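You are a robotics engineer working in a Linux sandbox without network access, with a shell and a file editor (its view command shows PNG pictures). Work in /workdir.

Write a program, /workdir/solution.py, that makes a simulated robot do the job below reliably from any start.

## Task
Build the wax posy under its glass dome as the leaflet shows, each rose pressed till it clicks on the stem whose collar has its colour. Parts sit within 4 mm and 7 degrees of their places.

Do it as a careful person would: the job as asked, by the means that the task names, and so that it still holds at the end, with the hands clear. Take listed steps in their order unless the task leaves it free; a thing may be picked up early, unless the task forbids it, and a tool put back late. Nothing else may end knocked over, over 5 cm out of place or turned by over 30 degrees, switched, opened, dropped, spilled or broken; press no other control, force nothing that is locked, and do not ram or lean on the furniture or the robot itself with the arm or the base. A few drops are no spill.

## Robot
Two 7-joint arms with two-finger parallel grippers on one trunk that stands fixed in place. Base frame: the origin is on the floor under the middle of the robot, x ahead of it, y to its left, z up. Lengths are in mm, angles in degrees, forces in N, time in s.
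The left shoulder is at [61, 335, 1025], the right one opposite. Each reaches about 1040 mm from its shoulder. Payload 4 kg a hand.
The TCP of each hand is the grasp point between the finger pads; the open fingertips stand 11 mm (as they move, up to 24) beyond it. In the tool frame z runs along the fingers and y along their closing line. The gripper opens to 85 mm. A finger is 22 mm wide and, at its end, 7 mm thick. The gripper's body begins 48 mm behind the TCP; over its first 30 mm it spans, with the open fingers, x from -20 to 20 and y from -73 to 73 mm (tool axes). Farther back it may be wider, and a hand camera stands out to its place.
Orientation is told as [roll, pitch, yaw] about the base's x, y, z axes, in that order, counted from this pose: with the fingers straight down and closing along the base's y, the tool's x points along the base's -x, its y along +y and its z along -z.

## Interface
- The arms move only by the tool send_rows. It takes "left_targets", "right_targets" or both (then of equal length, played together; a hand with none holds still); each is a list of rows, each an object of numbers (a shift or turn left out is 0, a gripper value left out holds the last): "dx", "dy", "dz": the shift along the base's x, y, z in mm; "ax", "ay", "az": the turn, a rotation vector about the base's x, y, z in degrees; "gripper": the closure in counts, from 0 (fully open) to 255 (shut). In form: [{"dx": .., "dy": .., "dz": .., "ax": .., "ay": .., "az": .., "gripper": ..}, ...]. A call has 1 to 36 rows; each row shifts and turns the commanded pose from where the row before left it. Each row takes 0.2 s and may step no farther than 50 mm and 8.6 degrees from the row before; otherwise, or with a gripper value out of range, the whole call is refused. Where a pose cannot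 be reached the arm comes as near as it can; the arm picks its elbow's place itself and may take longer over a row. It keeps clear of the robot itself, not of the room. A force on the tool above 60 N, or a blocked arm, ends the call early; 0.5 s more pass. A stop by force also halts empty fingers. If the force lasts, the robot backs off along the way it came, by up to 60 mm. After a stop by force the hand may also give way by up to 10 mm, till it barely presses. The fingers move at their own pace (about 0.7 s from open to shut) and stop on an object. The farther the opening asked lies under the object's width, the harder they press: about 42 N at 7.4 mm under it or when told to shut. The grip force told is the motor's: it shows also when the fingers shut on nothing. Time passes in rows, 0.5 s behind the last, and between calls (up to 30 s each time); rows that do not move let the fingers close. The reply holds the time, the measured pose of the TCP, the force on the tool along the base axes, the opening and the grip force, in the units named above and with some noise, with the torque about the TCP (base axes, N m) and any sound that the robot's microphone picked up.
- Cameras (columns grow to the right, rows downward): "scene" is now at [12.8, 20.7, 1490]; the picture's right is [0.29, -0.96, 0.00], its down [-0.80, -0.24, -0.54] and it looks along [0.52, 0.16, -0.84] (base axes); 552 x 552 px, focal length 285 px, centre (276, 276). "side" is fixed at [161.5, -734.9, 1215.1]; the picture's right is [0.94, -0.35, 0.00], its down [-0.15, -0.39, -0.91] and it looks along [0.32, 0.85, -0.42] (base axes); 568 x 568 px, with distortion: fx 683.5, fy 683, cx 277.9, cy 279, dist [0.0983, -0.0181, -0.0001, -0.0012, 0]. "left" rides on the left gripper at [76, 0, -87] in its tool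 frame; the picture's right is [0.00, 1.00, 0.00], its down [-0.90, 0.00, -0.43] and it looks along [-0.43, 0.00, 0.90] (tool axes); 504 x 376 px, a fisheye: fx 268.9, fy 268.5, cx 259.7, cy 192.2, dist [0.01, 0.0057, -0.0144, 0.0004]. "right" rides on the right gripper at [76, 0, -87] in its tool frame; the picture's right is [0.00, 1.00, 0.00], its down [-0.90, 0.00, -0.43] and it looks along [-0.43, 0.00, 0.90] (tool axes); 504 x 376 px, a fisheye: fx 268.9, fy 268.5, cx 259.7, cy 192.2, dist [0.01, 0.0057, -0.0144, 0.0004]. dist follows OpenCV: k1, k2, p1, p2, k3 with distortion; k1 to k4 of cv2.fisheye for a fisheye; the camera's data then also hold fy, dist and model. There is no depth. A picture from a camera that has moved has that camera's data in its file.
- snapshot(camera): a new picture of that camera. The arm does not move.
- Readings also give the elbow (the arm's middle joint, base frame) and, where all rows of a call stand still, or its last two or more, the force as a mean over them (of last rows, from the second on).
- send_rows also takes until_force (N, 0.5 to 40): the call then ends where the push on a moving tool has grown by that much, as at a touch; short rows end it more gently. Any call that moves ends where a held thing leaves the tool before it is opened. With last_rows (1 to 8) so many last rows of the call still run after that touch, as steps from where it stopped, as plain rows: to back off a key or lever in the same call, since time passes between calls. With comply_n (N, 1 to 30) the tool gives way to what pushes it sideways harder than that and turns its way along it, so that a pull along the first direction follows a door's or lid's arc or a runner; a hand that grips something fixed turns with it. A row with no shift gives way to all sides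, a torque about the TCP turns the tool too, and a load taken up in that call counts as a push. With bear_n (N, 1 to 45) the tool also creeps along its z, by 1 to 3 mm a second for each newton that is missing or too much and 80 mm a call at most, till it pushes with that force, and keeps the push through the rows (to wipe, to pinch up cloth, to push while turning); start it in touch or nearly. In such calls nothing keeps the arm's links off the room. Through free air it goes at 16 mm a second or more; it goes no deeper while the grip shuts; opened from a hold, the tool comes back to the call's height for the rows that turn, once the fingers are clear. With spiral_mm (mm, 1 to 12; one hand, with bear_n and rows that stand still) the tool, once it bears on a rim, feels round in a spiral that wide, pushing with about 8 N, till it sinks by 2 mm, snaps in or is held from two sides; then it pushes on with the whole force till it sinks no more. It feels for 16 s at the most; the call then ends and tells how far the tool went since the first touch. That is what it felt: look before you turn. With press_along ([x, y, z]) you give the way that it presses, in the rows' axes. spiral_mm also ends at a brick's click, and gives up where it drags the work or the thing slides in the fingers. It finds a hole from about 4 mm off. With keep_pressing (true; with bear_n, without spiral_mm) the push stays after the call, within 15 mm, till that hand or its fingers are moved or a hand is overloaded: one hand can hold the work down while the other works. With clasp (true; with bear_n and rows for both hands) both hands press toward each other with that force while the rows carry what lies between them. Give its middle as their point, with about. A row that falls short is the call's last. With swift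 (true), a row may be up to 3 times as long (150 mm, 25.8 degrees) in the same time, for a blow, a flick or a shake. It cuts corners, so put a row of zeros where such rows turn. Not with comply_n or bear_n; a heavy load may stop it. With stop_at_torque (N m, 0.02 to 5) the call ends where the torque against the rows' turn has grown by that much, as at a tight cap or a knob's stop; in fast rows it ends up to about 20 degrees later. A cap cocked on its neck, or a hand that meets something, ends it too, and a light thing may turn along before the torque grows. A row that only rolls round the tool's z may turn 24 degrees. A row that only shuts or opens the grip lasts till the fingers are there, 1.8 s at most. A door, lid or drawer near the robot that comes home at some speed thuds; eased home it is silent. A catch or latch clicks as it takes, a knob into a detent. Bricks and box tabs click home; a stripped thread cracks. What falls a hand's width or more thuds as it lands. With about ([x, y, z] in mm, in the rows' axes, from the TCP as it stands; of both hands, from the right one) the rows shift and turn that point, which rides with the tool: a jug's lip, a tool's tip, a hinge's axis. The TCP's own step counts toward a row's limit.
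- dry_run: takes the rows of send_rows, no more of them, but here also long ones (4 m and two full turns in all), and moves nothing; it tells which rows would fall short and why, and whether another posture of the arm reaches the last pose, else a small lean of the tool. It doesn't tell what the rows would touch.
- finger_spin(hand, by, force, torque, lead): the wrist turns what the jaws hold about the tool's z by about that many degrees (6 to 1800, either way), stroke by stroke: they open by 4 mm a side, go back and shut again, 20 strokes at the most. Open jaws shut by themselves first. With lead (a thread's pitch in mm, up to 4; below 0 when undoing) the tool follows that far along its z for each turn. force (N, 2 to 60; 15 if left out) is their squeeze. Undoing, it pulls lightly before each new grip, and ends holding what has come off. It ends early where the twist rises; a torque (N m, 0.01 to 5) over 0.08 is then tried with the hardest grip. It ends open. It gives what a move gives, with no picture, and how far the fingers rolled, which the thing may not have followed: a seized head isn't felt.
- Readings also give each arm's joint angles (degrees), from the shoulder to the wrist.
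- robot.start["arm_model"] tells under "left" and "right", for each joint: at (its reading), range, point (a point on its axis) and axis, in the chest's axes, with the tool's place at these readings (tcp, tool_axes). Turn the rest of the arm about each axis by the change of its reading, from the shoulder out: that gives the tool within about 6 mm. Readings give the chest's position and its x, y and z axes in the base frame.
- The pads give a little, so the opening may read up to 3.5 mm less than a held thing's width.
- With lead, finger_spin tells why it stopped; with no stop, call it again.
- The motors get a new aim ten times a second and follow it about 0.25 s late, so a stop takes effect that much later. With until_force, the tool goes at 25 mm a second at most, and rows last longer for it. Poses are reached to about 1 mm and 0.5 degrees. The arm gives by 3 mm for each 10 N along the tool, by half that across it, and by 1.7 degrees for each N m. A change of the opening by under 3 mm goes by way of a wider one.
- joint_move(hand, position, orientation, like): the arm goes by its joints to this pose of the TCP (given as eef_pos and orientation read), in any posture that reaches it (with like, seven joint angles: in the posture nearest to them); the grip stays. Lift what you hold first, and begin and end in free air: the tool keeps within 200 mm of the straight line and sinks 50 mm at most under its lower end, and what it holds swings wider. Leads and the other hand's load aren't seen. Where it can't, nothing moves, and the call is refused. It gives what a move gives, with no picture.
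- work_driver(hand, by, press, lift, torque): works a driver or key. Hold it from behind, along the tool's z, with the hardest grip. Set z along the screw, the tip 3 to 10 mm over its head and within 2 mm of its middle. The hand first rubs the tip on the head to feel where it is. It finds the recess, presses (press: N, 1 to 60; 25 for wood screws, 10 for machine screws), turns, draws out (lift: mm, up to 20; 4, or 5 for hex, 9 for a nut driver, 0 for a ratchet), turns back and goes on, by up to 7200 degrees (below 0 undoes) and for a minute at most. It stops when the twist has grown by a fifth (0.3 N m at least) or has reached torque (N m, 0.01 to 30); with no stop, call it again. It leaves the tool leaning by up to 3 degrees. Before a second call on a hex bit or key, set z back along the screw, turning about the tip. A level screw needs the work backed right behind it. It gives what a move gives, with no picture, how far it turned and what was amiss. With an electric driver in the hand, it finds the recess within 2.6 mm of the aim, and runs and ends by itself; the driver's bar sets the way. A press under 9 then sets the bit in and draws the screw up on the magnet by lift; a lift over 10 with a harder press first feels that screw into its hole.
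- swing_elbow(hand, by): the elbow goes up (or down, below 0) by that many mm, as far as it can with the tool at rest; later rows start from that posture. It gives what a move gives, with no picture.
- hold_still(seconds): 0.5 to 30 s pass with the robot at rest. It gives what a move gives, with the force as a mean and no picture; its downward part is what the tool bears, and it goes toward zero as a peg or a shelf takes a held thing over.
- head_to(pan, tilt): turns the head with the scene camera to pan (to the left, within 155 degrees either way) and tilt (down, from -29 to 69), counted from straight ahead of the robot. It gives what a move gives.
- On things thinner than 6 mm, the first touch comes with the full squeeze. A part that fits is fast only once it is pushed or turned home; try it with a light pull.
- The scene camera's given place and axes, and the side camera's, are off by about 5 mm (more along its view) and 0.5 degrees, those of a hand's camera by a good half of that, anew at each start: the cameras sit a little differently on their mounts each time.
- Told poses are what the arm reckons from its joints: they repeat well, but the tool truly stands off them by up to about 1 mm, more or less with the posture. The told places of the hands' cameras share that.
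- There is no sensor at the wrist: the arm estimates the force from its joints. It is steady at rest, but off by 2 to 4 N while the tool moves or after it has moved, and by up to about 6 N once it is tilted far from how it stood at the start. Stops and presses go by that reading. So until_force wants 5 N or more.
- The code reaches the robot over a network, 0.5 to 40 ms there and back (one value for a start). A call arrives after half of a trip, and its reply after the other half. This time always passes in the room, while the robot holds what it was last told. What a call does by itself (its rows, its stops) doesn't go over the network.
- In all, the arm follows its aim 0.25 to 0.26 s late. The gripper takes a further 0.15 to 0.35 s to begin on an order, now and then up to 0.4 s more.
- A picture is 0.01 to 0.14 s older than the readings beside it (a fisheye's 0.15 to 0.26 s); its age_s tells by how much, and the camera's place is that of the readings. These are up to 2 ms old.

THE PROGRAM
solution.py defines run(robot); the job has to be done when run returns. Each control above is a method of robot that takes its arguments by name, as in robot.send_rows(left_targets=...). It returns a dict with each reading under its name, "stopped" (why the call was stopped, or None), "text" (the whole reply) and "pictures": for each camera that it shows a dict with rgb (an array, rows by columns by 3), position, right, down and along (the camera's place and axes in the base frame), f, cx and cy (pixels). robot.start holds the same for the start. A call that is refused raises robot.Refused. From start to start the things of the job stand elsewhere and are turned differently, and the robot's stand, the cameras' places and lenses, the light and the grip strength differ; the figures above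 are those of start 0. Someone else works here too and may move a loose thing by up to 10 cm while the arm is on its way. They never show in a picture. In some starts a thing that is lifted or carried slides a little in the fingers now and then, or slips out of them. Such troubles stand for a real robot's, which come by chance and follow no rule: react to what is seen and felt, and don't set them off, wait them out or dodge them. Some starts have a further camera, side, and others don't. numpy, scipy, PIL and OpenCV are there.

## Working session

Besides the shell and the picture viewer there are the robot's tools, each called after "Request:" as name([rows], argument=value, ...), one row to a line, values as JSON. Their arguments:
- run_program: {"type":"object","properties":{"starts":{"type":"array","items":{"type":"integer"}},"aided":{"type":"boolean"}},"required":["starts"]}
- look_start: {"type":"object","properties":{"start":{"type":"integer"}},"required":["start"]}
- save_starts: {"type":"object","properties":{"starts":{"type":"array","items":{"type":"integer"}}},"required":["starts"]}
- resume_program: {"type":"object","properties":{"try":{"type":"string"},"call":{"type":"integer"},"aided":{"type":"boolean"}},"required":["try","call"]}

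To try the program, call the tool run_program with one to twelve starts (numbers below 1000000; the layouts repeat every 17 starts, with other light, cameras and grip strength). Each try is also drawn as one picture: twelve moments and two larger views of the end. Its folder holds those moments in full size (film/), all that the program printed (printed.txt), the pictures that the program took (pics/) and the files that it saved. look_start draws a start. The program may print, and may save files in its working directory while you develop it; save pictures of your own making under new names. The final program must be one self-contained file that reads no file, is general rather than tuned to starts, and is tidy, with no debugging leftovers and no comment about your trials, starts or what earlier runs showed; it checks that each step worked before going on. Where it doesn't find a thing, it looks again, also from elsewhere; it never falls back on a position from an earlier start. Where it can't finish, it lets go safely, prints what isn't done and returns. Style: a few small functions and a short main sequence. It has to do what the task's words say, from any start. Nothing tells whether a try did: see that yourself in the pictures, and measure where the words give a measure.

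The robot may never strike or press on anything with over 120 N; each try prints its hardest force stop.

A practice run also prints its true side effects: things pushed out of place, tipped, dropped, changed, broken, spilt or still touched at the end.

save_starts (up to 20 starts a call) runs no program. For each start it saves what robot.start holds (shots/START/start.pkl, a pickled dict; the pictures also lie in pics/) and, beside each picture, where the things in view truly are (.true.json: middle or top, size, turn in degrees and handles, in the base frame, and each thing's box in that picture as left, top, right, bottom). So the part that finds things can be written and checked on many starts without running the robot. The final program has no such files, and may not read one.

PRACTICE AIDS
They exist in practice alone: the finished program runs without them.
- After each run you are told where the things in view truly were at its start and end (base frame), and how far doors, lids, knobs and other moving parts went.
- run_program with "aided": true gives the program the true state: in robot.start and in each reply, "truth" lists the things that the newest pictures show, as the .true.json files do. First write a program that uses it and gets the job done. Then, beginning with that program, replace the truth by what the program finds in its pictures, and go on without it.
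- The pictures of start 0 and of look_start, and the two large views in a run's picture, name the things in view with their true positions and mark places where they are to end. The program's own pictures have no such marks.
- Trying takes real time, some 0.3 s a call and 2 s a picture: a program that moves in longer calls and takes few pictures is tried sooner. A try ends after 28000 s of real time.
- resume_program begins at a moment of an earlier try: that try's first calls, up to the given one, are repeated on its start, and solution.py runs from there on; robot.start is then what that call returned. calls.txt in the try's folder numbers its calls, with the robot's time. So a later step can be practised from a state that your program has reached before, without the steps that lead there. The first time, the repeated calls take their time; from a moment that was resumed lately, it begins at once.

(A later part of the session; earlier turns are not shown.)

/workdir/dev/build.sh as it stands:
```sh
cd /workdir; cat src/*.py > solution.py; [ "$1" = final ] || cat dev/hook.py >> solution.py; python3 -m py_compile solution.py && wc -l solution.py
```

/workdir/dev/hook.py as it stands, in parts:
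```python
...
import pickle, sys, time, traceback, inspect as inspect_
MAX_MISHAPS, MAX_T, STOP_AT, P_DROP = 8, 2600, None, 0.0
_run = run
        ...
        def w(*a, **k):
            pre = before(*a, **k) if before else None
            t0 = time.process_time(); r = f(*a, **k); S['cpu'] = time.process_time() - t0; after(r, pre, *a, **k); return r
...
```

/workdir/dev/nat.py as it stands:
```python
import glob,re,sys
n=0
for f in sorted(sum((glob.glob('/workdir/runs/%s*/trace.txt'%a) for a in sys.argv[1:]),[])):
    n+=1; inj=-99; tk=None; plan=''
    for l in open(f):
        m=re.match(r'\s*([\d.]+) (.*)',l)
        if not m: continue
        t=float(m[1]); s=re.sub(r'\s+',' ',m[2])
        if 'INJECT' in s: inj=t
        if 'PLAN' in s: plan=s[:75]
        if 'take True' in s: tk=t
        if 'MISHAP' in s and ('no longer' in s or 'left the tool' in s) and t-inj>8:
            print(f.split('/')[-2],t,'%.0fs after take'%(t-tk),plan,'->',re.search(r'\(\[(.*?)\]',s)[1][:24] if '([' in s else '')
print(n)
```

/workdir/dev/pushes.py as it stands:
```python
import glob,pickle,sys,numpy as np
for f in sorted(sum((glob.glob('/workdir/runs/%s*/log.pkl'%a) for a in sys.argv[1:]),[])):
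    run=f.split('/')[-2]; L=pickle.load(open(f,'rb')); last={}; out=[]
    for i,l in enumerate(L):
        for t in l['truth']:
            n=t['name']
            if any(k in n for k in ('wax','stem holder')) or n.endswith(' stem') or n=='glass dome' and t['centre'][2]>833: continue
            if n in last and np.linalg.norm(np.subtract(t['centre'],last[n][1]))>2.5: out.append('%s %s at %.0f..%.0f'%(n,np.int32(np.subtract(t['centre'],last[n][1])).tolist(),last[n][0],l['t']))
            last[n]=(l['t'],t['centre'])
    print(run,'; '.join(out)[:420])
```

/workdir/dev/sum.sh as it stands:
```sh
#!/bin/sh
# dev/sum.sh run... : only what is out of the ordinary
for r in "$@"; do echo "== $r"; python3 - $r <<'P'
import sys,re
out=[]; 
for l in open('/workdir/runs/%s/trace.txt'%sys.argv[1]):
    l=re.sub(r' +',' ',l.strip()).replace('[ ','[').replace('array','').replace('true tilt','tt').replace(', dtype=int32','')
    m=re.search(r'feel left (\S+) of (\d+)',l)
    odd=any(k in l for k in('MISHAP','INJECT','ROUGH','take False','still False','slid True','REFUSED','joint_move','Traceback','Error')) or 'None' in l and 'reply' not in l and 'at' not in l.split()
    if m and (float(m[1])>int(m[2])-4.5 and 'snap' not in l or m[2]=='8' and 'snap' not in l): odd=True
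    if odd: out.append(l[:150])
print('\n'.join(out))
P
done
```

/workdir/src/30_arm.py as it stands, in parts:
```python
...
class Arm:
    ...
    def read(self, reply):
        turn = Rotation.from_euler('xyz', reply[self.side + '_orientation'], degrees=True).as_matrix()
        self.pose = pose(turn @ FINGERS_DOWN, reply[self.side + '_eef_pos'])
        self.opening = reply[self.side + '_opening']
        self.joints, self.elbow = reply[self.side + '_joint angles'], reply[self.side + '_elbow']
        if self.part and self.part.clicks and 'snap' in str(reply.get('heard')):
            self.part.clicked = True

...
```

Request:
run_program(starts=[694144,284751,826593,399605,886095,769408,937709,824490,726605,590691,32480,936422], aided=true)

```text
start 694144: the program ran to its end; ended at 879 s after 789 calls; force stops 0; side effects: none; picture: runs/026_start694144/film.png
truly, at the start (base frame, mm): green stem holder middle [296.0, 169.0, 756.0], turned -112.0 degrees; short stem middle [459.0, -21.0, 771.0], turned -90.0 degrees; medium stem middle [459.0, -101.0, 777.0], turned -90.0 degrees; long stem middle [459.0, -61.0, 784.0], turned -90.0 degrees; tall stem middle [458.0, -141.0, 798.0], turned -90.0 degrees; wax leaf middle [614.0, -176.0, 743.0], turned -28.0 degrees; wax leaf middle [298.0, -172.0, 743.0], turned 12.0 degrees; wax leaf middle [334.0, -186.0, 743.0], turned 94.0 degrees; glass dome middle [400.0, 352.0, 831.0], turned 122.0 degrees; yellow wax rose middle [499.0, -200.0, 757.0], turned -104.0 degrees; red wax rose middle [334.0, 13.0, 757.0], turned -61.0 degrees; pink wax rose middle [344.0, -129.0, 767.0], turned 18.0 degrees; white wax rose middle [368.0, -63.0, 767.0], turned 138.0 degrees; leaflet middle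 [634.0, 70.0, 888.0], turned -90.0 degrees; walnut base middle [450.0, 100.0, 753.0], turned -90.0 degrees; leaf rest middle [525.0, -85.0, 751.0], turned -90.0 degrees
truly, at the end (base frame, mm): green stem holder middle [449.0, 100.0, 774.0], turned 152.0 degrees; short stem middle [436.0, 75.0, 785.0], turned -117.0 degrees; medium stem middle [434.0, 125.0, 791.0], turned 122.0 degrees; long stem middle [478.0, 101.0, 798.0], turned -105.0 degrees; tall stem middle [450.0, 101.0, 812.0], turned -88.0 degrees; wax leaf middle [410.0, 99.0, 787.0], turned 92.0 degrees; wax leaf middle [471.0, 67.0, 787.0], turned -148.0 degrees; wax leaf middle [468.0, 136.0, 787.0], turned -28.0 degrees; glass dome middle [451.0, 99.0, 849.0], turned 123.0 degrees; yellow wax rose middle [436.0, 75.0, 815.0], turned -135.0 degrees; red wax rose middle [434.0, 125.0, 828.0], turned 88.0 degrees; pink wax rose middle [478.0, 102.0, 841.0], turned 78.0 degrees; white wax rose middle [450.0, 101.0, 870.0], turned -177.0 degrees; brass wick pin middle [520.0, 617.0, 807.0], turned -90.0 degrees; black centring cap middle [425.0, 595.0, 748.0], turned -99.0 degrees; red collar middle [330.0, 620.0, 747.0], turned -76.0 degrees
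The posy stands under its dome.
t=879

start 284751: the program ran to its end; ended at 1056 s after 915 calls; force stops 0; side effects: none; picture: runs/026_start284751/film.png
truly, at the start (base frame, mm): green stem holder middle [309.0, 73.0, 756.0], turned 164.0 degrees; short stem middle [460.0, -67.0, 771.0], turned -91.0 degrees; medium stem middle [459.0, -147.0, 777.0], turned -91.0 degrees; long stem middle [460.0, -107.0, 784.0], turned -91.0 degrees; tall stem middle [458.0, -187.0, 798.0], turned -91.0 degrees; wax leaf middle [414.0, -246.0, 743.0], turned 17.0 degrees; wax leaf middle [417.0, 215.0, 743.0], turned 20.0 degrees; wax leaf middle [528.0, -27.0, 743.0], turned -8.0 degrees; glass dome middle [430.0, 387.0, 831.0], turned -145.0 degrees; yellow wax rose middle [632.0, -254.0, 757.0], turned -63.0 degrees; red wax rose middle [317.0, -23.0, 757.0], turned 163.0 degrees; pink wax rose middle [330.0, -249.0, 757.0], turned -52.0 degrees; white wax rose middle [490.0, 260.0, 757.0], turned -36.0 degrees; leaflet middle [632.0, 9.0, 888.0], turned -87.0 degrees; leaf rest middle [525.0, -135.0, 751.0], turned -90.0 degrees; stem rest middle [459.0, -127.0, 752.0], turned -91.0 degrees
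truly, at the end (base frame, mm): green stem holder middle [449.0, 50.0, 774.0], turned 148.0 degrees; short stem middle [434.0, 25.0, 785.0], turned -122.0 degrees; medium stem middle [436.0, 75.0, 791.0], turned 128.0 degrees; long stem middle [478.0, 49.0, 798.0], turned -123.0 degrees; tall stem middle [450.0, 50.0, 812.0], turned -77.0 degrees; wax leaf middle [409.0, 51.0, 787.0], turned 88.0 degrees; wax leaf middle [468.0, 15.0, 787.0], turned -152.0 degrees; wax leaf middle [470.0, 84.0, 787.0], turned -32.0 degrees; glass dome middle [450.0, 50.0, 849.0], turned -144.0 degrees; yellow wax rose middle [434.0, 25.0, 815.0], turned -18.0 degrees; red wax rose middle [436.0, 75.0, 828.0], turned -47.0 degrees; pink wax rose middle [479.0, 49.0, 841.0], turned -143.0 degrees; white wax rose middle [451.0, 52.0, 870.0], turned -95.0 degrees; brass wick pin middle [520.0, 567.0, 807.0], turned -90.0 degrees; black centring cap middle [425.0, 545.0, 748.0], turned -99.0 degrees; red collar middle [330.0, 570.0, 747.0], turned -76.0 degrees
The posy stands under its dome.
t=1056

start 826593: the program ran to its end; ended at 770 s after 704 calls; force stops 0; side effects: none; picture: runs/026_start826593/film.png
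truly, at the start (base frame, mm): green stem holder middle [419.0, 199.0, 756.0], turned -180.0 degrees; short stem middle [560.0, -85.0, 771.0], turned -90.0 degrees; medium stem middle [560.0, -165.0, 777.0], turned -90.0 degrees; long stem middle [560.0, -125.0, 784.0], turned -90.0 degrees; tall stem middle [560.0, -205.0, 798.0], turned -90.0 degrees; wax leaf middle [611.0, -275.0, 743.0], turned -132.0 degrees; wax leaf middle [643.0, -228.0, 743.0], turned 21.0 degrees; wax leaf middle [431.0, 93.0, 743.0], turned -15.0 degrees; glass dome middle [570.0, 217.0, 831.0], turned 164.0 degrees; yellow wax rose middle [454.0, -274.0, 757.0], turned 13.0 degrees; red wax rose middle [459.0, -190.0, 767.0], turned 50.0 degrees; pink wax rose middle [418.0, -34.0, 757.0], turned -164.0 degrees; white wax rose middle [377.0, -159.0, 757.0], turned 8.0 degrees; walnut base middle [550.0, 50.0, 753.0], turned -90.0 degrees; rose rest middle [459.0, -172.0, 749.0], turned -98.0 degrees; stem rest middle [560.0, -145.0, 752.0], turned -90.0 degrees
truly, at the end (base frame, mm): green stem holder middle [551.0, 50.0, 774.0], turned -89.0 degrees; short stem middle [538.0, 24.0, 785.0], turned 92.0 degrees; medium stem middle [536.0, 75.0, 791.0], turned 92.0 degrees; long stem middle [580.0, 51.0, 798.0], turned -103.0 degrees; tall stem middle [552.0, 50.0, 812.0], turned -104.0 degrees; wax leaf middle [572.0, 16.0, 787.0], turned -149.0 degrees; wax leaf middle [511.0, 49.0, 787.0], turned 91.0 degrees; wax leaf middle [570.0, 85.0, 787.0], turned -29.0 degrees; glass dome middle [551.0, 51.0, 849.0], turned 163.0 degrees; yellow wax rose middle [539.0, 23.0, 815.0], turned -18.0 degrees; red wax rose middle [536.0, 75.0, 828.0], turned -115.0 degrees; pink wax rose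 middle [580.0, 51.0, 841.0], turned -133.0 degrees; white wax rose middle [553.0, 50.0, 870.0], turned 83.0 degrees; red collar middle [430.0, 570.0, 747.0], turned -76.0 degrees; black centring cap middle [525.0, 545.0, 748.0], turned -99.0 degrees; mould foot middle [550.0, 690.0, 754.0], turned -90.0 degrees
The posy stands under its dome.
t=770

start 399605: the program ran to its end; ended at 711 s after 670 calls; force stops 0; side effects: none; picture: runs/026_start399605/film.png
truly, at the start (base frame, mm): green stem holder middle [446.0, 239.0, 756.0], turned 47.0 degrees; short stem middle [614.0, -62.0, 771.0], turned -90.0 degrees; medium stem middle [614.0, -142.0, 777.0], turned -90.0 degrees; long stem middle [614.0, -102.0, 784.0], turned -90.0 degrees; tall stem middle [615.0, -182.0, 798.0], turned -90.0 degrees; wax leaf middle [470.0, 35.0, 743.0], turned 117.0 degrees; wax leaf middle [478.0, 141.0, 743.0], turned -11.0 degrees; wax leaf middle [809.0, -287.0, 740.0], turned -174.0 degrees; glass dome middle [629.0, 332.0, 831.0], turned -142.0 degrees; yellow wax rose middle [464.0, -110.0, 767.0], turned 133.0 degrees; red wax rose middle [535.0, -249.0, 757.0], turned -126.0 degrees; pink wax rose middle [601.0, -262.0, 757.0], turned 174.0 degrees; white wax rose middle [679.0, -256.0, 757.0], turned -69.0 degrees; rose rest middle [518.0, -132.0, 749.0], turned -92.0 degrees; stem rest middle [614.0, -122.0, 752.0], turned -90.0 degrees; leaf rest middle [675.0, -135.0, 751.0], turned -90.0 degrees
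truly, at the end (base frame, mm): green stem holder middle [601.0, 50.0, 774.0], turned 28.0 degrees; short stem middle [586.0, 24.0, 785.0], turned -76.0 degrees; medium stem middle [587.0, 75.0, 791.0], turned -105.0 degrees; long stem middle [629.0, 50.0, 798.0], turned -91.0 degrees; tall stem middle [601.0, 50.0, 812.0], turned -30.0 degrees; wax leaf middle [619.0, 15.0, 787.0], turned -152.0 degrees; wax leaf middle [622.0, 83.0, 787.0], turned -32.0 degrees; wax leaf middle [561.0, 51.0, 787.0], turned 88.0 degrees; glass dome middle [601.0, 50.0, 849.0], turned 159.0 degrees; yellow wax rose middle [586.0, 23.0, 815.0], turned -63.0 degrees; red wax rose middle [587.0, 75.0, 828.0], turned 99.0 degrees; pink wax rose middle [629.0, 53.0, 841.0], turned -140.0 degrees; white wax rose middle [601.0, 50.0, 870.0], turned -23.0 degrees; red collar middle [480.0, 570.0, 747.0], turned -76.0 degrees; black centring cap middle [575.0, 545.0, 748.0], turned -99.0 degrees; brass wick pin middle [670.0, 567.0, 807.0], turned -90.0 degrees
The posy stands under its dome.
t=712

start 886095: the program ran to its end; ended at 853 s after 765 calls; force stops 0; side effects: none; picture: runs/026_start886095/film.png
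truly, at the start (base frame, mm): green stem holder middle [372.0, 193.0, 756.0], turned -99.0 degrees; short stem middle [464.0, -64.0, 771.0], turned -97.0 degrees; medium stem middle [454.0, -143.0, 777.0], turned -97.0 degrees; long stem middle [459.0, -104.0, 784.0], turned -97.0 degrees; tall stem middle [449.0, -183.0, 798.0], turned -97.0 degrees; wax leaf middle [486.0, -256.0, 743.0], turned 74.0 degrees; wax leaf middle [648.0, -267.0, 743.0], turned -118.0 degrees; wax leaf middle [392.0, -212.0, 743.0], turned 7.0 degrees; glass dome middle [455.0, 348.0, 831.0], turned -127.0 degrees; yellow wax rose middle [298.0, -244.0, 757.0], turned 100.0 degrees; red wax rose middle [332.0, -27.0, 757.0], turned 130.0 degrees; pink wax rose middle [333.0, -171.0, 767.0], turned 85.0 degrees; white wax rose middle [317.0, 48.0, 757.0], turned -129.0 degrees; leaflet middle [639.0, 3.0, 888.0], turned -91.0 degrees; walnut base middle [450.0, 50.0, 753.0], turned -90.0 degrees; stem rest middle [456.0, -124.0, 752.0], turned -97.0 degrees
truly, at the end (base frame, mm): green stem holder middle [450.0, 50.0, 774.0], turned 148.0 degrees; short stem middle [435.0, 25.0, 785.0], turned -129.0 degrees; medium stem middle [437.0, 75.0, 791.0], turned -114.0 degrees; long stem middle [479.0, 50.0, 798.0], turned -68.0 degrees; tall stem middle [451.0, 51.0, 812.0], turned -83.0 degrees; wax leaf middle [472.0, 84.0, 787.0], turned -32.0 degrees; wax leaf middle [411.0, 51.0, 787.0], turned 88.0 degrees; wax leaf middle [469.0, 15.0, 787.0], turned -152.0 degrees; glass dome middle [450.0, 51.0, 849.0], turned -128.0 degrees; yellow wax rose middle [434.0, 23.0, 815.0], turned -66.0 degrees; red wax rose middle [437.0, 75.0, 828.0], turned -34.0 degrees; pink wax rose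 middle [478.0, 51.0, 841.0], turned 24.0 degrees; white wax rose middle [452.0, 52.0, 870.0], turned 141.0 degrees; brass wick pin middle [520.0, 567.0, 807.0], turned -90.0 degrees; black centring cap middle [425.0, 545.0, 748.0], turned -99.0 degrees; red collar middle [330.0, 570.0, 747.0], turned -76.0 degrees
The posy stands under its dome.
t=853

start 769408: the program ran to its end; ended at 819 s after 740 calls; force stops 0; side effects: none; picture: runs/026_start769408/film.png
truly, at the start (base frame, mm): green stem holder middle [323.0, 362.0, 756.0], turned 96.0 degrees; short stem middle [470.0, -16.0, 771.0], turned -90.0 degrees; medium stem middle [470.0, -96.0, 777.0], turned -90.0 degrees; long stem middle [470.0, -56.0, 784.0], turned -90.0 degrees; tall stem middle [470.0, -136.0, 798.0], turned -90.0 degrees; wax leaf middle [316.0, 248.0, 743.0], turned 44.0 degrees; wax leaf middle [372.0, 18.0, 743.0], turned 15.0 degrees; wax leaf middle [504.0, -190.0, 743.0], turned 36.0 degrees; glass dome middle [464.0, 315.0, 831.0], turned -100.0 degrees; yellow wax rose middle [381.0, -187.0, 757.0], turned 42.0 degrees; red wax rose middle [285.0, -204.0, 757.0], turned 50.0 degrees; pink wax rose middle [377.0, -87.0, 767.0], turned 60.0 degrees; white wax rose middle [309.0, 28.0, 757.0], turned 118.0 degrees; stem rest middle [470.0, -76.0, 752.0], turned -90.0 degrees; rose rest middle [361.0, -87.0, 749.0], turned -90.0 degrees; leaf rest middle [525.0, -85.0, 751.0], turned -90.0 degrees
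truly, at the end (base frame, mm): green stem holder middle [450.0, 99.0, 774.0], turned 30.0 degrees; short stem middle [435.0, 73.0, 785.0], turned -121.0 degrees; medium stem middle [435.0, 124.0, 791.0], turned -120.0 degrees; long stem middle [479.0, 101.0, 798.0], turned -60.0 degrees; tall stem middle [450.0, 100.0, 812.0], turned -74.0 degrees; wax leaf middle [410.0, 100.0, 787.0], turned 90.0 degrees; wax leaf middle [470.0, 65.0, 787.0], turned -150.0 degrees; wax leaf middle [470.0, 134.0, 787.0], turned -30.0 degrees; glass dome middle [450.0, 101.0, 849.0], turned -100.0 degrees; yellow wax rose middle [435.0, 72.0, 815.0], turned -120.0 degrees; red wax rose middle [436.0, 124.0, 828.0], turned 95.0 degrees; pink wax rose middle [480.0, 103.0, 841.0], turned -16.0 degrees; white wax rose middle [451.0, 101.0, 870.0], turned 43.0 degrees; brass wick pin middle [520.0, 617.0, 807.0], turned -90.0 degrees; black centring cap middle [425.0, 595.0, 748.0], turned -99.0 degrees; red collar middle [330.0, 620.0, 747.0], turned -76.0 degrees
The posy stands under its dome.
t=819

start 937709: the program ran to its end; ended at 1027 s after 917 calls; force stops 0; side effects: none; picture: runs/026_start937709/film.png
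truly, at the start (base frame, mm): green stem holder middle [329.0, 318.0, 756.0], turned 56.0 degrees; short stem middle [456.0, -70.0, 771.0], turned -95.0 degrees; medium stem middle [449.0, -149.0, 777.0], turned -95.0 degrees; long stem middle [452.0, -109.0, 784.0], turned -95.0 degrees; tall stem middle [446.0, -189.0, 798.0], turned -95.0 degrees; wax leaf middle [533.0, -234.0, 743.0], turned 120.0 degrees; wax leaf middle [431.0, -257.0, 743.0], turned -145.0 degrees; wax leaf middle [509.0, -108.0, 748.0], turned 95.0 degrees; glass dome middle [478.0, 236.0, 831.0], turned -96.0 degrees; yellow wax rose middle [342.0, -272.0, 757.0], turned -20.0 degrees; red wax rose middle [330.0, 154.0, 757.0], turned 149.0 degrees; pink wax rose middle [488.0, -264.0, 757.0], turned -105.0 degrees; white wax rose middle [329.0, 54.0, 757.0], turned 146.0 degrees; leaflet middle [630.0, 59.0, 888.0], turned -90.0 degrees; leaf rest middle [525.0, -135.0, 751.0], turned -90.0 degrees; stem rest middle [451.0, -129.0, 752.0], turned -95.0 degrees
truly, at the end (base frame, mm): green stem holder middle [450.0, 49.0, 774.0], turned 32.0 degrees; short stem middle [437.0, 23.0, 785.0], turned -122.0 degrees; medium stem middle [435.0, 74.0, 791.0], turned -125.0 degrees; long stem middle [478.0, 52.0, 798.0], turned -77.0 degrees; tall stem middle [450.0, 50.0, 812.0], turned -111.0 degrees; wax leaf middle [410.0, 48.0, 787.0], turned 92.0 degrees; wax leaf middle [471.0, 16.0, 787.0], turned -148.0 degrees; wax leaf middle [469.0, 84.0, 787.0], turned -28.0 degrees; glass dome middle [450.0, 51.0, 849.0], turned -96.0 degrees; yellow wax rose middle [437.0, 24.0, 815.0], turned -79.0 degrees; red wax rose middle [435.0, 74.0, 828.0], turned -61.0 degrees; pink wax rose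 middle [477.0, 54.0, 841.0], turned -30.0 degrees; white wax rose middle [450.0, 51.0, 870.0], turned 161.0 degrees; brass wick pin middle [520.0, 567.0, 807.0], turned -90.0 degrees; black centring cap middle [425.0, 545.0, 748.0], turned -99.0 degrees; red collar middle [330.0, 570.0, 747.0], turned -76.0 degrees
Looking round again, as the left arm was stopped: stopped in row 10 (left hand): the held thing left the tool; the commanded pose is now the measured one.
The posy stands under its dome.
t=1027

start 824490: the program ran to its end; ended at 946 s after 855 calls; force stops 0; side effects: none; picture: runs/026_start824490/film.png
truly, at the start (base frame, mm): green stem holder middle [344.0, 327.0, 756.0], turned 86.0 degrees; short stem middle [449.0, -35.0, 771.0], turned -90.0 degrees; medium stem middle [449.0, -115.0, 777.0], turned -90.0 degrees; long stem middle [449.0, -75.0, 784.0], turned -90.0 degrees; tall stem middle [449.0, -155.0, 798.0], turned -90.0 degrees; wax leaf middle [289.0, 95.0, 743.0], turned 116.0 degrees; wax leaf middle [514.0, -75.0, 755.0], turned 12.0 degrees; wax leaf middle [590.0, -215.0, 743.0], turned 114.0 degrees; glass dome middle [494.0, 271.0, 831.0], turned -96.0 degrees; yellow wax rose middle [270.0, -1.0, 757.0], turned -105.0 degrees; red wax rose middle [338.0, 21.0, 757.0], turned -10.0 degrees; pink wax rose middle [429.0, -220.0, 757.0], turned 0.0 degrees; white wax rose middle [312.0, -196.0, 757.0], turned -42.0 degrees; leaflet middle [634.0, 70.0, 888.0], turned -90.0 degrees; walnut base middle [450.0, 100.0, 753.0], turned -90.0 degrees; stem rest middle [449.0, -95.0, 752.0], turned -90.0 degrees
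truly, at the end (base frame, mm): green stem holder middle [450.0, 101.0, 774.0], turned 29.0 degrees; short stem middle [435.0, 75.0, 785.0], turned -75.0 degrees; medium stem middle [436.0, 126.0, 791.0], turned -149.0 degrees; long stem middle [479.0, 100.0, 798.0], turned 91.0 degrees; tall stem middle [450.0, 101.0, 812.0], turned -61.0 degrees; wax leaf middle [410.0, 101.0, 787.0], turned 89.0 degrees; wax leaf middle [470.0, 135.0, 787.0], turned -31.0 degrees; wax leaf middle [470.0, 66.0, 787.0], turned -151.0 degrees; glass dome middle [450.0, 99.0, 849.0], turned -96.0 degrees; yellow wax rose middle [435.0, 74.0, 815.0], turned -105.0 degrees; red wax rose middle [436.0, 126.0, 828.0], turned -145.0 degrees; pink wax rose middle [479.0, 100.0, 841.0], turned -90.0 degrees; white wax rose middle [450.0, 101.0, 870.0], turned 60.0 degrees; brass wick pin middle [520.0, 617.0, 807.0], turned -90.0 degrees; black centring cap middle [425.0, 595.0, 748.0], turned -99.0 degrees; red collar middle [330.0, 620.0, 747.0], turned -76.0 degrees
The posy stands under its dome.
t=946

start 726605: the program ran to its end; ended at 968 s after 832 calls; force stops 0; side effects: none; picture: runs/026_start726605/film.png
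truly, at the start (base frame, mm): green stem holder middle [361.0, 39.0, 756.0], turned -2.0 degrees; short stem middle [512.0, -86.0, 771.0], turned -88.0 degrees; medium stem middle [516.0, -166.0, 777.0], turned -88.0 degrees; long stem middle [514.0, -126.0, 784.0], turned -88.0 degrees; tall stem middle [517.0, -206.0, 798.0], turned -88.0 degrees; wax leaf middle [436.0, -56.0, 743.0], turned 92.0 degrees; wax leaf middle [450.0, -256.0, 743.0], turned 53.0 degrees; wax leaf middle [618.0, -95.0, 752.0], turned 35.0 degrees; glass dome middle [504.0, 286.0, 831.0], turned -94.0 degrees; yellow wax rose middle [409.0, -252.0, 757.0], turned 108.0 degrees; red wax rose middle [325.0, -203.0, 757.0], turned 9.0 degrees; pink wax rose middle [539.0, -274.0, 757.0], turned -163.0 degrees; white wax rose middle [337.0, -109.0, 757.0], turned 139.0 degrees; leaflet middle [686.0, 35.0, 888.0], turned -90.0 degrees; walnut base middle [500.0, 50.0, 753.0], turned -90.0 degrees; stem rest middle [515.0, -146.0, 752.0], turned -88.0 degrees
truly, at the end (base frame, mm): green stem holder middle [501.0, 51.0, 774.0], turned -91.0 degrees; short stem middle [485.0, 26.0, 785.0], turned -59.0 degrees; medium stem middle [487.0, 77.0, 791.0], turned -104.0 degrees; long stem middle [531.0, 51.0, 798.0], turned -89.0 degrees; tall stem middle [500.0, 52.0, 812.0], turned -90.0 degrees; wax leaf middle [520.0, 16.0, 787.0], turned -151.0 degrees; wax leaf middle [461.0, 52.0, 787.0], turned 89.0 degrees; wax leaf middle [521.0, 85.0, 787.0], turned -31.0 degrees; glass dome middle [500.0, 51.0, 849.0], turned -94.0 degrees; yellow wax rose middle [484.0, 25.0, 815.0], turned -71.0 degrees; red wax rose middle [487.0, 77.0, 828.0], turned -96.0 degrees; pink wax rose middle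 [533.0, 52.0, 841.0], turned 77.0 degrees; white wax rose middle [501.0, 52.0, 870.0], turned 95.0 degrees; red collar middle [380.0, 570.0, 747.0], turned -76.0 degrees; brass wick pin middle [570.0, 567.0, 807.0], turned -90.0 degrees; black centring cap middle [475.0, 545.0, 748.0], turned -99.0 degrees
The posy stands under its dome.
t=968

start 590691: the program ran to its end; ended at 1244 s after 1076 calls; force stops 0; side effects: none; picture: runs/026_start590691/film.png
truly, at the start (base frame, mm): green stem holder middle [400.0, 186.0, 756.0], turned 69.0 degrees; short stem middle [562.0, -76.0, 771.0], turned -88.0 degrees; medium stem middle [565.0, -156.0, 777.0], turned -88.0 degrees; long stem middle [563.0, -116.0, 784.0], turned -88.0 degrees; tall stem middle [566.0, -196.0, 798.0], turned -88.0 degrees; wax leaf middle [657.0, -46.0, 743.0], turned -65.0 degrees; wax leaf middle [651.0, -100.0, 748.0], turned -28.0 degrees; wax leaf middle [623.0, -220.0, 747.0], turned 17.0 degrees; glass dome middle [558.0, 248.0, 831.0], turned 105.0 degrees; yellow wax rose middle [551.0, -274.0, 757.0], turned 39.0 degrees; red wax rose middle [454.0, -241.0, 757.0], turned 2.0 degrees; pink wax rose middle [390.0, -43.0, 757.0], turned 89.0 degrees; white wax rose middle [490.0, -68.0, 754.0], turned 39.0 degrees; stem rest middle [564.0, -136.0, 752.0], turned -88.0 degrees; leaf rest middle [625.0, -135.0, 751.0], turned -90.0 degrees; walnut base middle [550.0, 50.0, 753.0], turned -90.0 degrees
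truly, at the end (base frame, mm): green stem holder middle [549.0, 50.0, 774.0], turned 30.0 degrees; short stem middle [535.0, 26.0, 785.0], turned -103.0 degrees; medium stem middle [535.0, 74.0, 792.0], turned 95.0 degrees; long stem middle [579.0, 51.0, 798.0], turned -104.0 degrees; tall stem middle [550.0, 51.0, 812.0], turned -102.0 degrees; wax leaf middle [569.0, 85.0, 787.0], turned -30.0 degrees; wax leaf middle [510.0, 50.0, 787.0], turned 90.0 degrees; wax leaf middle [569.0, 16.0, 787.0], turned -150.0 degrees; glass dome middle [550.0, 51.0, 849.0], turned 105.0 degrees; yellow wax rose middle [536.0, 27.0, 815.0], turned 23.0 degrees; red wax rose middle [536.0, 73.0, 828.0], turned -178.0 degrees; pink wax rose middle [579.0, 51.0, 841.0], turned 122.0 degrees; white wax rose middle [550.0, 51.0, 870.0], turned 34.0 degrees; red collar middle [430.0, 570.0, 747.0], turned -76.0 degrees; black centring cap middle [525.0, 545.0, 748.0], turned -99.0 degrees; mould foot middle [550.0, 690.0, 754.0], turned -90.0 degrees
Looking round again, as the left arm was stopped: stopped in row 2 (left hand): the held thing left the tool; the commanded pose is now the measured one.
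The posy stands under its dome.
t=1244

start 32480: the program ran to its end; ended at 1262 s after 1058 calls; force stops 0; side effects: none; picture: runs/026_start32480/film.png
truly, at the start (base frame, mm): green stem holder middle [429.0, 107.0, 756.0], turned 166.0 degrees; short stem middle [610.0, -85.0, 771.0], turned -90.0 degrees; medium stem middle [610.0, -165.0, 777.0], turned -90.0 degrees; long stem middle [610.0, -125.0, 784.0], turned -90.0 degrees; tall stem middle [610.0, -205.0, 798.0], turned -90.0 degrees; wax leaf middle [704.0, -230.0, 743.0], turned 97.0 degrees; wax leaf middle [806.0, -267.0, 743.0], turned -154.0 degrees; wax leaf middle [707.0, -265.0, 743.0], turned -81.0 degrees; glass dome middle [613.0, 248.0, 831.0], turned 23.0 degrees; yellow wax rose middle [445.0, 9.0, 757.0], turned -135.0 degrees; red wax rose middle [436.0, -232.0, 757.0], turned 68.0 degrees; pink wax rose middle [443.0, -128.0, 767.0], turned 166.0 degrees; white wax rose middle [507.0, -247.0, 757.0], turned 11.0 degrees; rose rest middle [495.0, -136.0, 749.0], turned -91.0 degrees; stem rest middle [610.0, -145.0, 752.0], turned -90.0 degrees; walnut base middle [600.0, 50.0, 753.0], turned -90.0 degrees
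truly, at the end (base frame, mm): green stem holder middle [600.0, 50.0, 774.0], turned 150.0 degrees; short stem middle [586.0, 25.0, 785.0], turned -89.0 degrees; medium stem middle [586.0, 74.0, 791.0], turned 88.0 degrees; long stem middle [629.0, 50.0, 798.0], turned -45.0 degrees; tall stem middle [600.0, 50.0, 812.0], turned -30.0 degrees; wax leaf middle [620.0, 15.0, 787.0], turned -150.0 degrees; wax leaf middle [561.0, 50.0, 787.0], turned 90.0 degrees; wax leaf middle [620.0, 84.0, 787.0], turned -30.0 degrees; glass dome middle [601.0, 51.0, 849.0], turned -33.0 degrees; yellow wax rose middle [586.0, 25.0, 815.0], turned 0.0 degrees; red wax rose middle [586.0, 74.0, 828.0], turned -96.0 degrees; pink wax rose middle [629.0, 50.0, 841.0], turned -149.0 degrees; white wax rose middle [598.0, 51.0, 870.0], turned 87.0 degrees; red collar middle [480.0, 570.0, 747.0], turned -76.0 degrees; black centring cap middle [575.0, 545.0, 748.0], turned -99.0 degrees; brass wick pin middle [670.0, 567.0, 807.0], turned -90.0 degrees
Looking round again, as the left arm was stopped: stopped in row 1 (left hand): the held thing left the tool; the commanded pose is now the measured one.
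Looking round again, as the right arm was stopped: stopped in row 20 (right hand): the held thing left the tool; the commanded pose is now the measured one.
The posy stands under its dome.
t=1262

start 936422: the program ran to its end; ended at 787 s after 755 calls; force stops 0; side effects: none; picture: runs/026_start936422/film.png
truly, at the start (base frame, mm): green stem holder middle [426.0, 131.0, 756.0], turned -89.0 degrees; short stem middle [539.0, -176.0, 771.0], turned -84.0 degrees; medium stem middle [548.0, -255.0, 777.0], turned -84.0 degrees; long stem middle [544.0, -215.0, 784.0], turned -84.0 degrees; tall stem middle [553.0, -295.0, 798.0], turned -84.0 degrees; wax leaf middle [416.0, -66.0, 743.0], turned 124.0 degrees; wax leaf middle [440.0, -370.0, 743.0], turned -136.0 degrees; wax leaf middle [508.0, -367.0, 743.0], turned -105.0 degrees; glass dome middle [598.0, 110.0, 831.0], turned 89.0 degrees; yellow wax rose middle [396.0, 39.0, 757.0], turned -102.0 degrees; red wax rose middle [395.0, -111.0, 757.0], turned 159.0 degrees; pink wax rose middle [455.0, -250.0, 767.0], turned -76.0 degrees; white wax rose middle [472.0, -174.0, 757.0], turned -48.0 degrees; stem rest middle [546.0, -235.0, 752.0], turned -84.0 degrees; rose rest middle [429.0, -242.0, 749.0], turned -88.0 degrees; leaf rest middle [625.0, -235.0, 751.0], turned -90.0 degrees
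truly, at the end (base frame, mm): green stem holder middle [550.0, -49.0, 774.0], turned -91.0 degrees; short stem middle [535.0, -73.0, 785.0], turned -99.0 degrees; medium stem middle [536.0, -23.0, 791.0], turned 126.0 degrees; long stem middle [579.0, -49.0, 798.0], turned -99.0 degrees; tall stem middle [550.0, -48.0, 812.0], turned -83.0 degrees; wax leaf middle [570.0, -14.0, 787.0], turned -31.0 degrees; wax leaf middle [570.0, -83.0, 787.0], turned -151.0 degrees; wax leaf middle [510.0, -48.0, 787.0], turned 89.0 degrees; glass dome middle [550.0, -50.0, 849.0], turned 29.0 degrees; yellow wax rose middle [535.0, -73.0, 815.0], turned -146.0 degrees; red wax rose middle [536.0, -23.0, 828.0], turned -36.0 degrees; pink wax rose middle [579.0, -49.0, 841.0], turned -2.0 degrees; white wax rose middle [549.0, -47.0, 870.0], turned -3.0 degrees; red collar middle [430.0, 470.0, 747.0], turned -76.0 degrees; clear mould half middle [462.0, 733.0, 782.0], turned -78.0 degrees; mould foot middle [550.0, 590.0, 754.0], turned -90.0 degrees
The posy stands under its dome.
t=787
```

```bash
cd /workdir; python3 dev/nat.py 026; sh dev/sum.sh $(ls runs | grep ^026) | grep -v "ROUGH" | cut -c1-150; python3 dev/pushes.py 026 | tail -20
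```

```text
026_start32480 274.1 7s after take PLAN 3 leaf left direct cost 2.1 [458. 224.9 763.6 90.4 -45. -0.3] open 36  -> 612. , 71.3, 905.2, 60.5
026_start32480 768.4 7s after take PLAN 10 red stem right direct cost 2.1 [ 611.4 -158.8 811. -90. -20. -0. ]  ->  596.8, -44. , 943.4, -1
026_start590691 419.1 14s after take PLAN 5 leaf left direct cost 5.8 [669.9 378. 766.5 269.8 27.3 0.5] open 36  -> 561.6, 68.7, 902.8, 59.8
026_start937709 636.6 4s after take PLAN 11 white stem left direct cost 0.7 [ 449.4 -183.5 853.6 240. -17.3 10. ->  450.3, 20.3, 1016.3, 24
12
== 026_start284751
682.9 feel left 13.0 of 13 xy [0.1 0.4] steps [2. 1.3] Fz [0 2]
== 026_start32480
274.1 MISHAP the left arm was stopped: stopped in row 1 (left hand): the held thing left the tool; the commanded pose is now the measured one send<sen
768.4 MISHAP the right arm was stopped: stopped in row 20 (right hand): the held thing left the tool; the commanded pose is now the measured one send<
1235.8 feel left 4.7 of 9 xy [0.3 0.4] steps [3.1 2.1 3. 1.7 -1.6] Fz [-3 0 5]
== 026_start399605
== 026_start590691
419.1 MISHAP the left arm was stopped: stopped in row 2 (left hand): the held thing left the tool; the commanded pose is now the measured one send<sen
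1090.5 feel left 0.4 of 8 xy [0.2 0.1] steps [3. 2.6 2.2 2.8 2.6 2.2 2.6 2.2 2.5 2.5] Fz [1 0 0]
1151.2 feel left -0.4 of 8 xy [-0.5 0.3] steps [2.6 2.6 2.1 2.7 2.6 2.3 2.9 2.4 2.9 2.1] Fz [0 1 1]
== 026_start694144
== 026_start726605
== 026_start769408
== 026_start824490
835.7 still False score 0.06/0.95 moved [0. 0. 0.] at [311.4 -195.8 757.2] tilt 0 ERR [-37.6 16.2 3.2] tt 57 yaw -45.0
835.7 take False opening 51.5 F [1.2, -1.0, 0.6]
== 026_start826593
120.7 still False score 0.15/0.92 moved [0. 0. 0.] at [417.9 197.9 756.1] tilt 0 yaw 31 ERR [-16.1 -74.1 0.1] tt 0 yaw -174.0
120.7 take False opening 28.8 F [0.2, -2.1, 1.7]
== 026_start886095
764.1 feel left 8.9 of 8 xy [-0.2 0. ] steps [0.9 0.3 0.5 0.4] Fz [8 12 15]
== 026_start936422
321.1 feel left 8.9 of 11 xy [-0. -0.] steps [2.3 1.9 0.5] Fz [0 1 5]
331.1 feel left 8.4 of 11 xy [0.1 -0.3] steps [2.7 2.8 0.2] Fz [0 0 2]
== 026_start937709
636.6 MISHAP the left arm was stopped: stopped in row 10 (left hand): the held thing left the tool; the commanded pose is now the measured one send<se
954.5 feel left 8.9 of 8 xy [0.1 -0.2] steps [1.2 0.4 -0. 0.2] Fz [8 10 14]
026_start284751 
026_start32480 
026_start399605 
026_start590691 
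026_start694144 
026_start726605 
026_start769408 
026_start824490 
026_start826593 
026_start886095 
026_start936422 
026_start937709 
```

```bash
cd /workdir; cat dev/pushes.py; cat > /tmp/q.py <<'P'
exec(open('/workdir/dev/w.py').read())
L=log('026_start824490'); last=None
for i,l in enumerate(L):
    for t in l['truth']:
        if t['name']=='white wax rose':
            c=np.array(t['centre'])
            if last is None or np.linalg.norm(c-last[1])>1: print(last and last[0], '->', i,round(l['t']),l['tag'],l['cam'],c,t['tilt'])
            last=((i,round(l['t'])),c)
P
python3 /tmp/q.py | head; grep -E "PLAN" runs/026_start824490/trace.txt | cut -c1-130
```

```text
import glob,pickle,sys,numpy as np
for f in sorted(sum((glob.glob('/workdir/runs/%s*/log.pkl'%a) for a in sys.argv[1:]),[])):
    run=f.split('/')[-2]; L=pickle.load(open(f,'rb')); last={}; out=[]
    for i,l in enumerate(L):
        for t in l['truth']:
            n=t['name']
            if any(k in n for k in ('wax','stem holder')) or n.endswith(' stem') or n=='glass dome' and t['centre'][2]>833: continue
            if n in last and np.linalg.norm(np.subtract(t['centre'],last[n][1]))>2.5: out.append('%s %s at %.0f..%.0f'%(n,np.int32(np.subtract(t['centre'],last[n][1])).tolist(),last[n][0],l['t']))
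            last[n]=(l['t'],t['centre'])
    print(run,'; '.join(out)[:420])
None -> 0 18 picture<look_from<find_base left [ 312. -196.  757.] 0
(99, 833) -> 100 836 picture<take<install_one left [ 349. -212.  754.] 57
(105, 882) -> 106 894 aim<put<install_one left [449.  99. 928.] 3
(106, 894) -> 107 896 aim<put<install_one left [449.  99. 930.] 1
(107, 896) -> 108 898 aim<put<install_one left [449. 100. 905.] 1
(108, 898) -> 109 907 put<install_one<install left [450. 100. 870.] 0
 110.3 PLAN 1 holder left direct cost 3.9 [348.1 328.8 785.2 190.8  -2.2  11.8] open 29 lean 12 cpu 0.4
 218.1 PLAN 2 leaf left direct cost 4.2 [269.4  86.2 763.  206.4  20.  -40.3] open 36 lean 28 cpu 0.3
 279.8 PLAN 3 leaf right ROUGH cost 3.8 [ 582.7 -219.   767.4 -165.     0.     0. ] open 36 lean 73 cpu 11.7
 353.0 PLAN 4 leaf right direct cost 8.5 [ 329.4  212.1  765.2 -184.7   -2.4  -28.9] open 36 lean 44 cpu 0.2
 391.0 PLAN 5 leaf right ROUGH cost 14.9 [503.5 -68.1 772.4 -31.6  17.9   6.7] open 40 lean 99 cpu 10.1
 473.5 PLAN 6 leaf right ROUGH cost 3.1 [306.1 210.4 767.4 -75.    0.    0. ] open 36 lean 73 cpu 7.8
 531.3 PLAN 7 leaf left direct cost 3.0 [368.7 255.  763.   90.7 -45.   -0.6] open 36 lean 28 cpu 0.1
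 567.5 PLAN 8 yellow stem left direct cost 1.0 [454.5 -30.3 797.6 225.  -14.1  14.1] open 23 lean 20 cpu 0.3
 604.0 PLAN 9 red stem left direct cost 1.7 [ 449.9 -108.7  810.6  270.   -20.    -0. ] open 23 lean 20 cpu 0.3
 636.9 PLAN 10 pink stem left direct cost 0.4 [454.4 -70.5 823.6 225.  -14.1  14.1] open 23 lean 20 cpu 0.4
 677.8 PLAN 11 white stem left direct cost 0.8 [ 443.7 -156.6  852.6   15.     5.2  -19.3] open 23 lean 20 cpu 0.4
 715.0 PLAN 12 yellow rose left direct cost 0.2 [269.2  -3.7 777.3  60.   17.3 -10. ] open 51 lean 20 cpu 0.3
 753.2 PLAN 13 red rose left direct cost 0.2 [336.2  18.5 777.3  60.   17.3 -10. ] open 51 lean 20 cpu 0.4
 791.7 PLAN 14 pink rose left direct cost 0.9 [ 432.1 -216.1  777.3  240.   -17.3   10. ] open 51 lean 20 cpu 0.4
 825.4 PLAN 15 white rose left direct cost 0.6 [ 316.7 -193.6  777.3  210.   -10.    17.3] open 51 lean 20 cpu 0.4
 868.9 PLAN 16 white rose left direct cost 5.5 [ 334.7 -208.4  769.4  162.9   -9.4  -30.6] open 51 lean 28 cpu 0.2
 906.8 PLAN 17 dome left direct cost 0.3 [494.2 271.1 929.4 255.    0.   -0. ] open 35 lean 0 cpu 0.4
```

```bash
cd /workdir; sed -i 's/8, 2600, None, 0.0$/6, 2600, None, 0.15/' dev/hook.py; grep -n "^MAX_MIS" dev/hook.py; sh dev/build.sh; df -h /workdir | tail -1; du -sh runs
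```

```text
5:MAX_MISHAPS, MAX_T, STOP_AT, P_DROP = 6, 2600, None, 0.15
1675 solution.py
/dev/vda        252G   14G   69G  17% /
12G	runs
```

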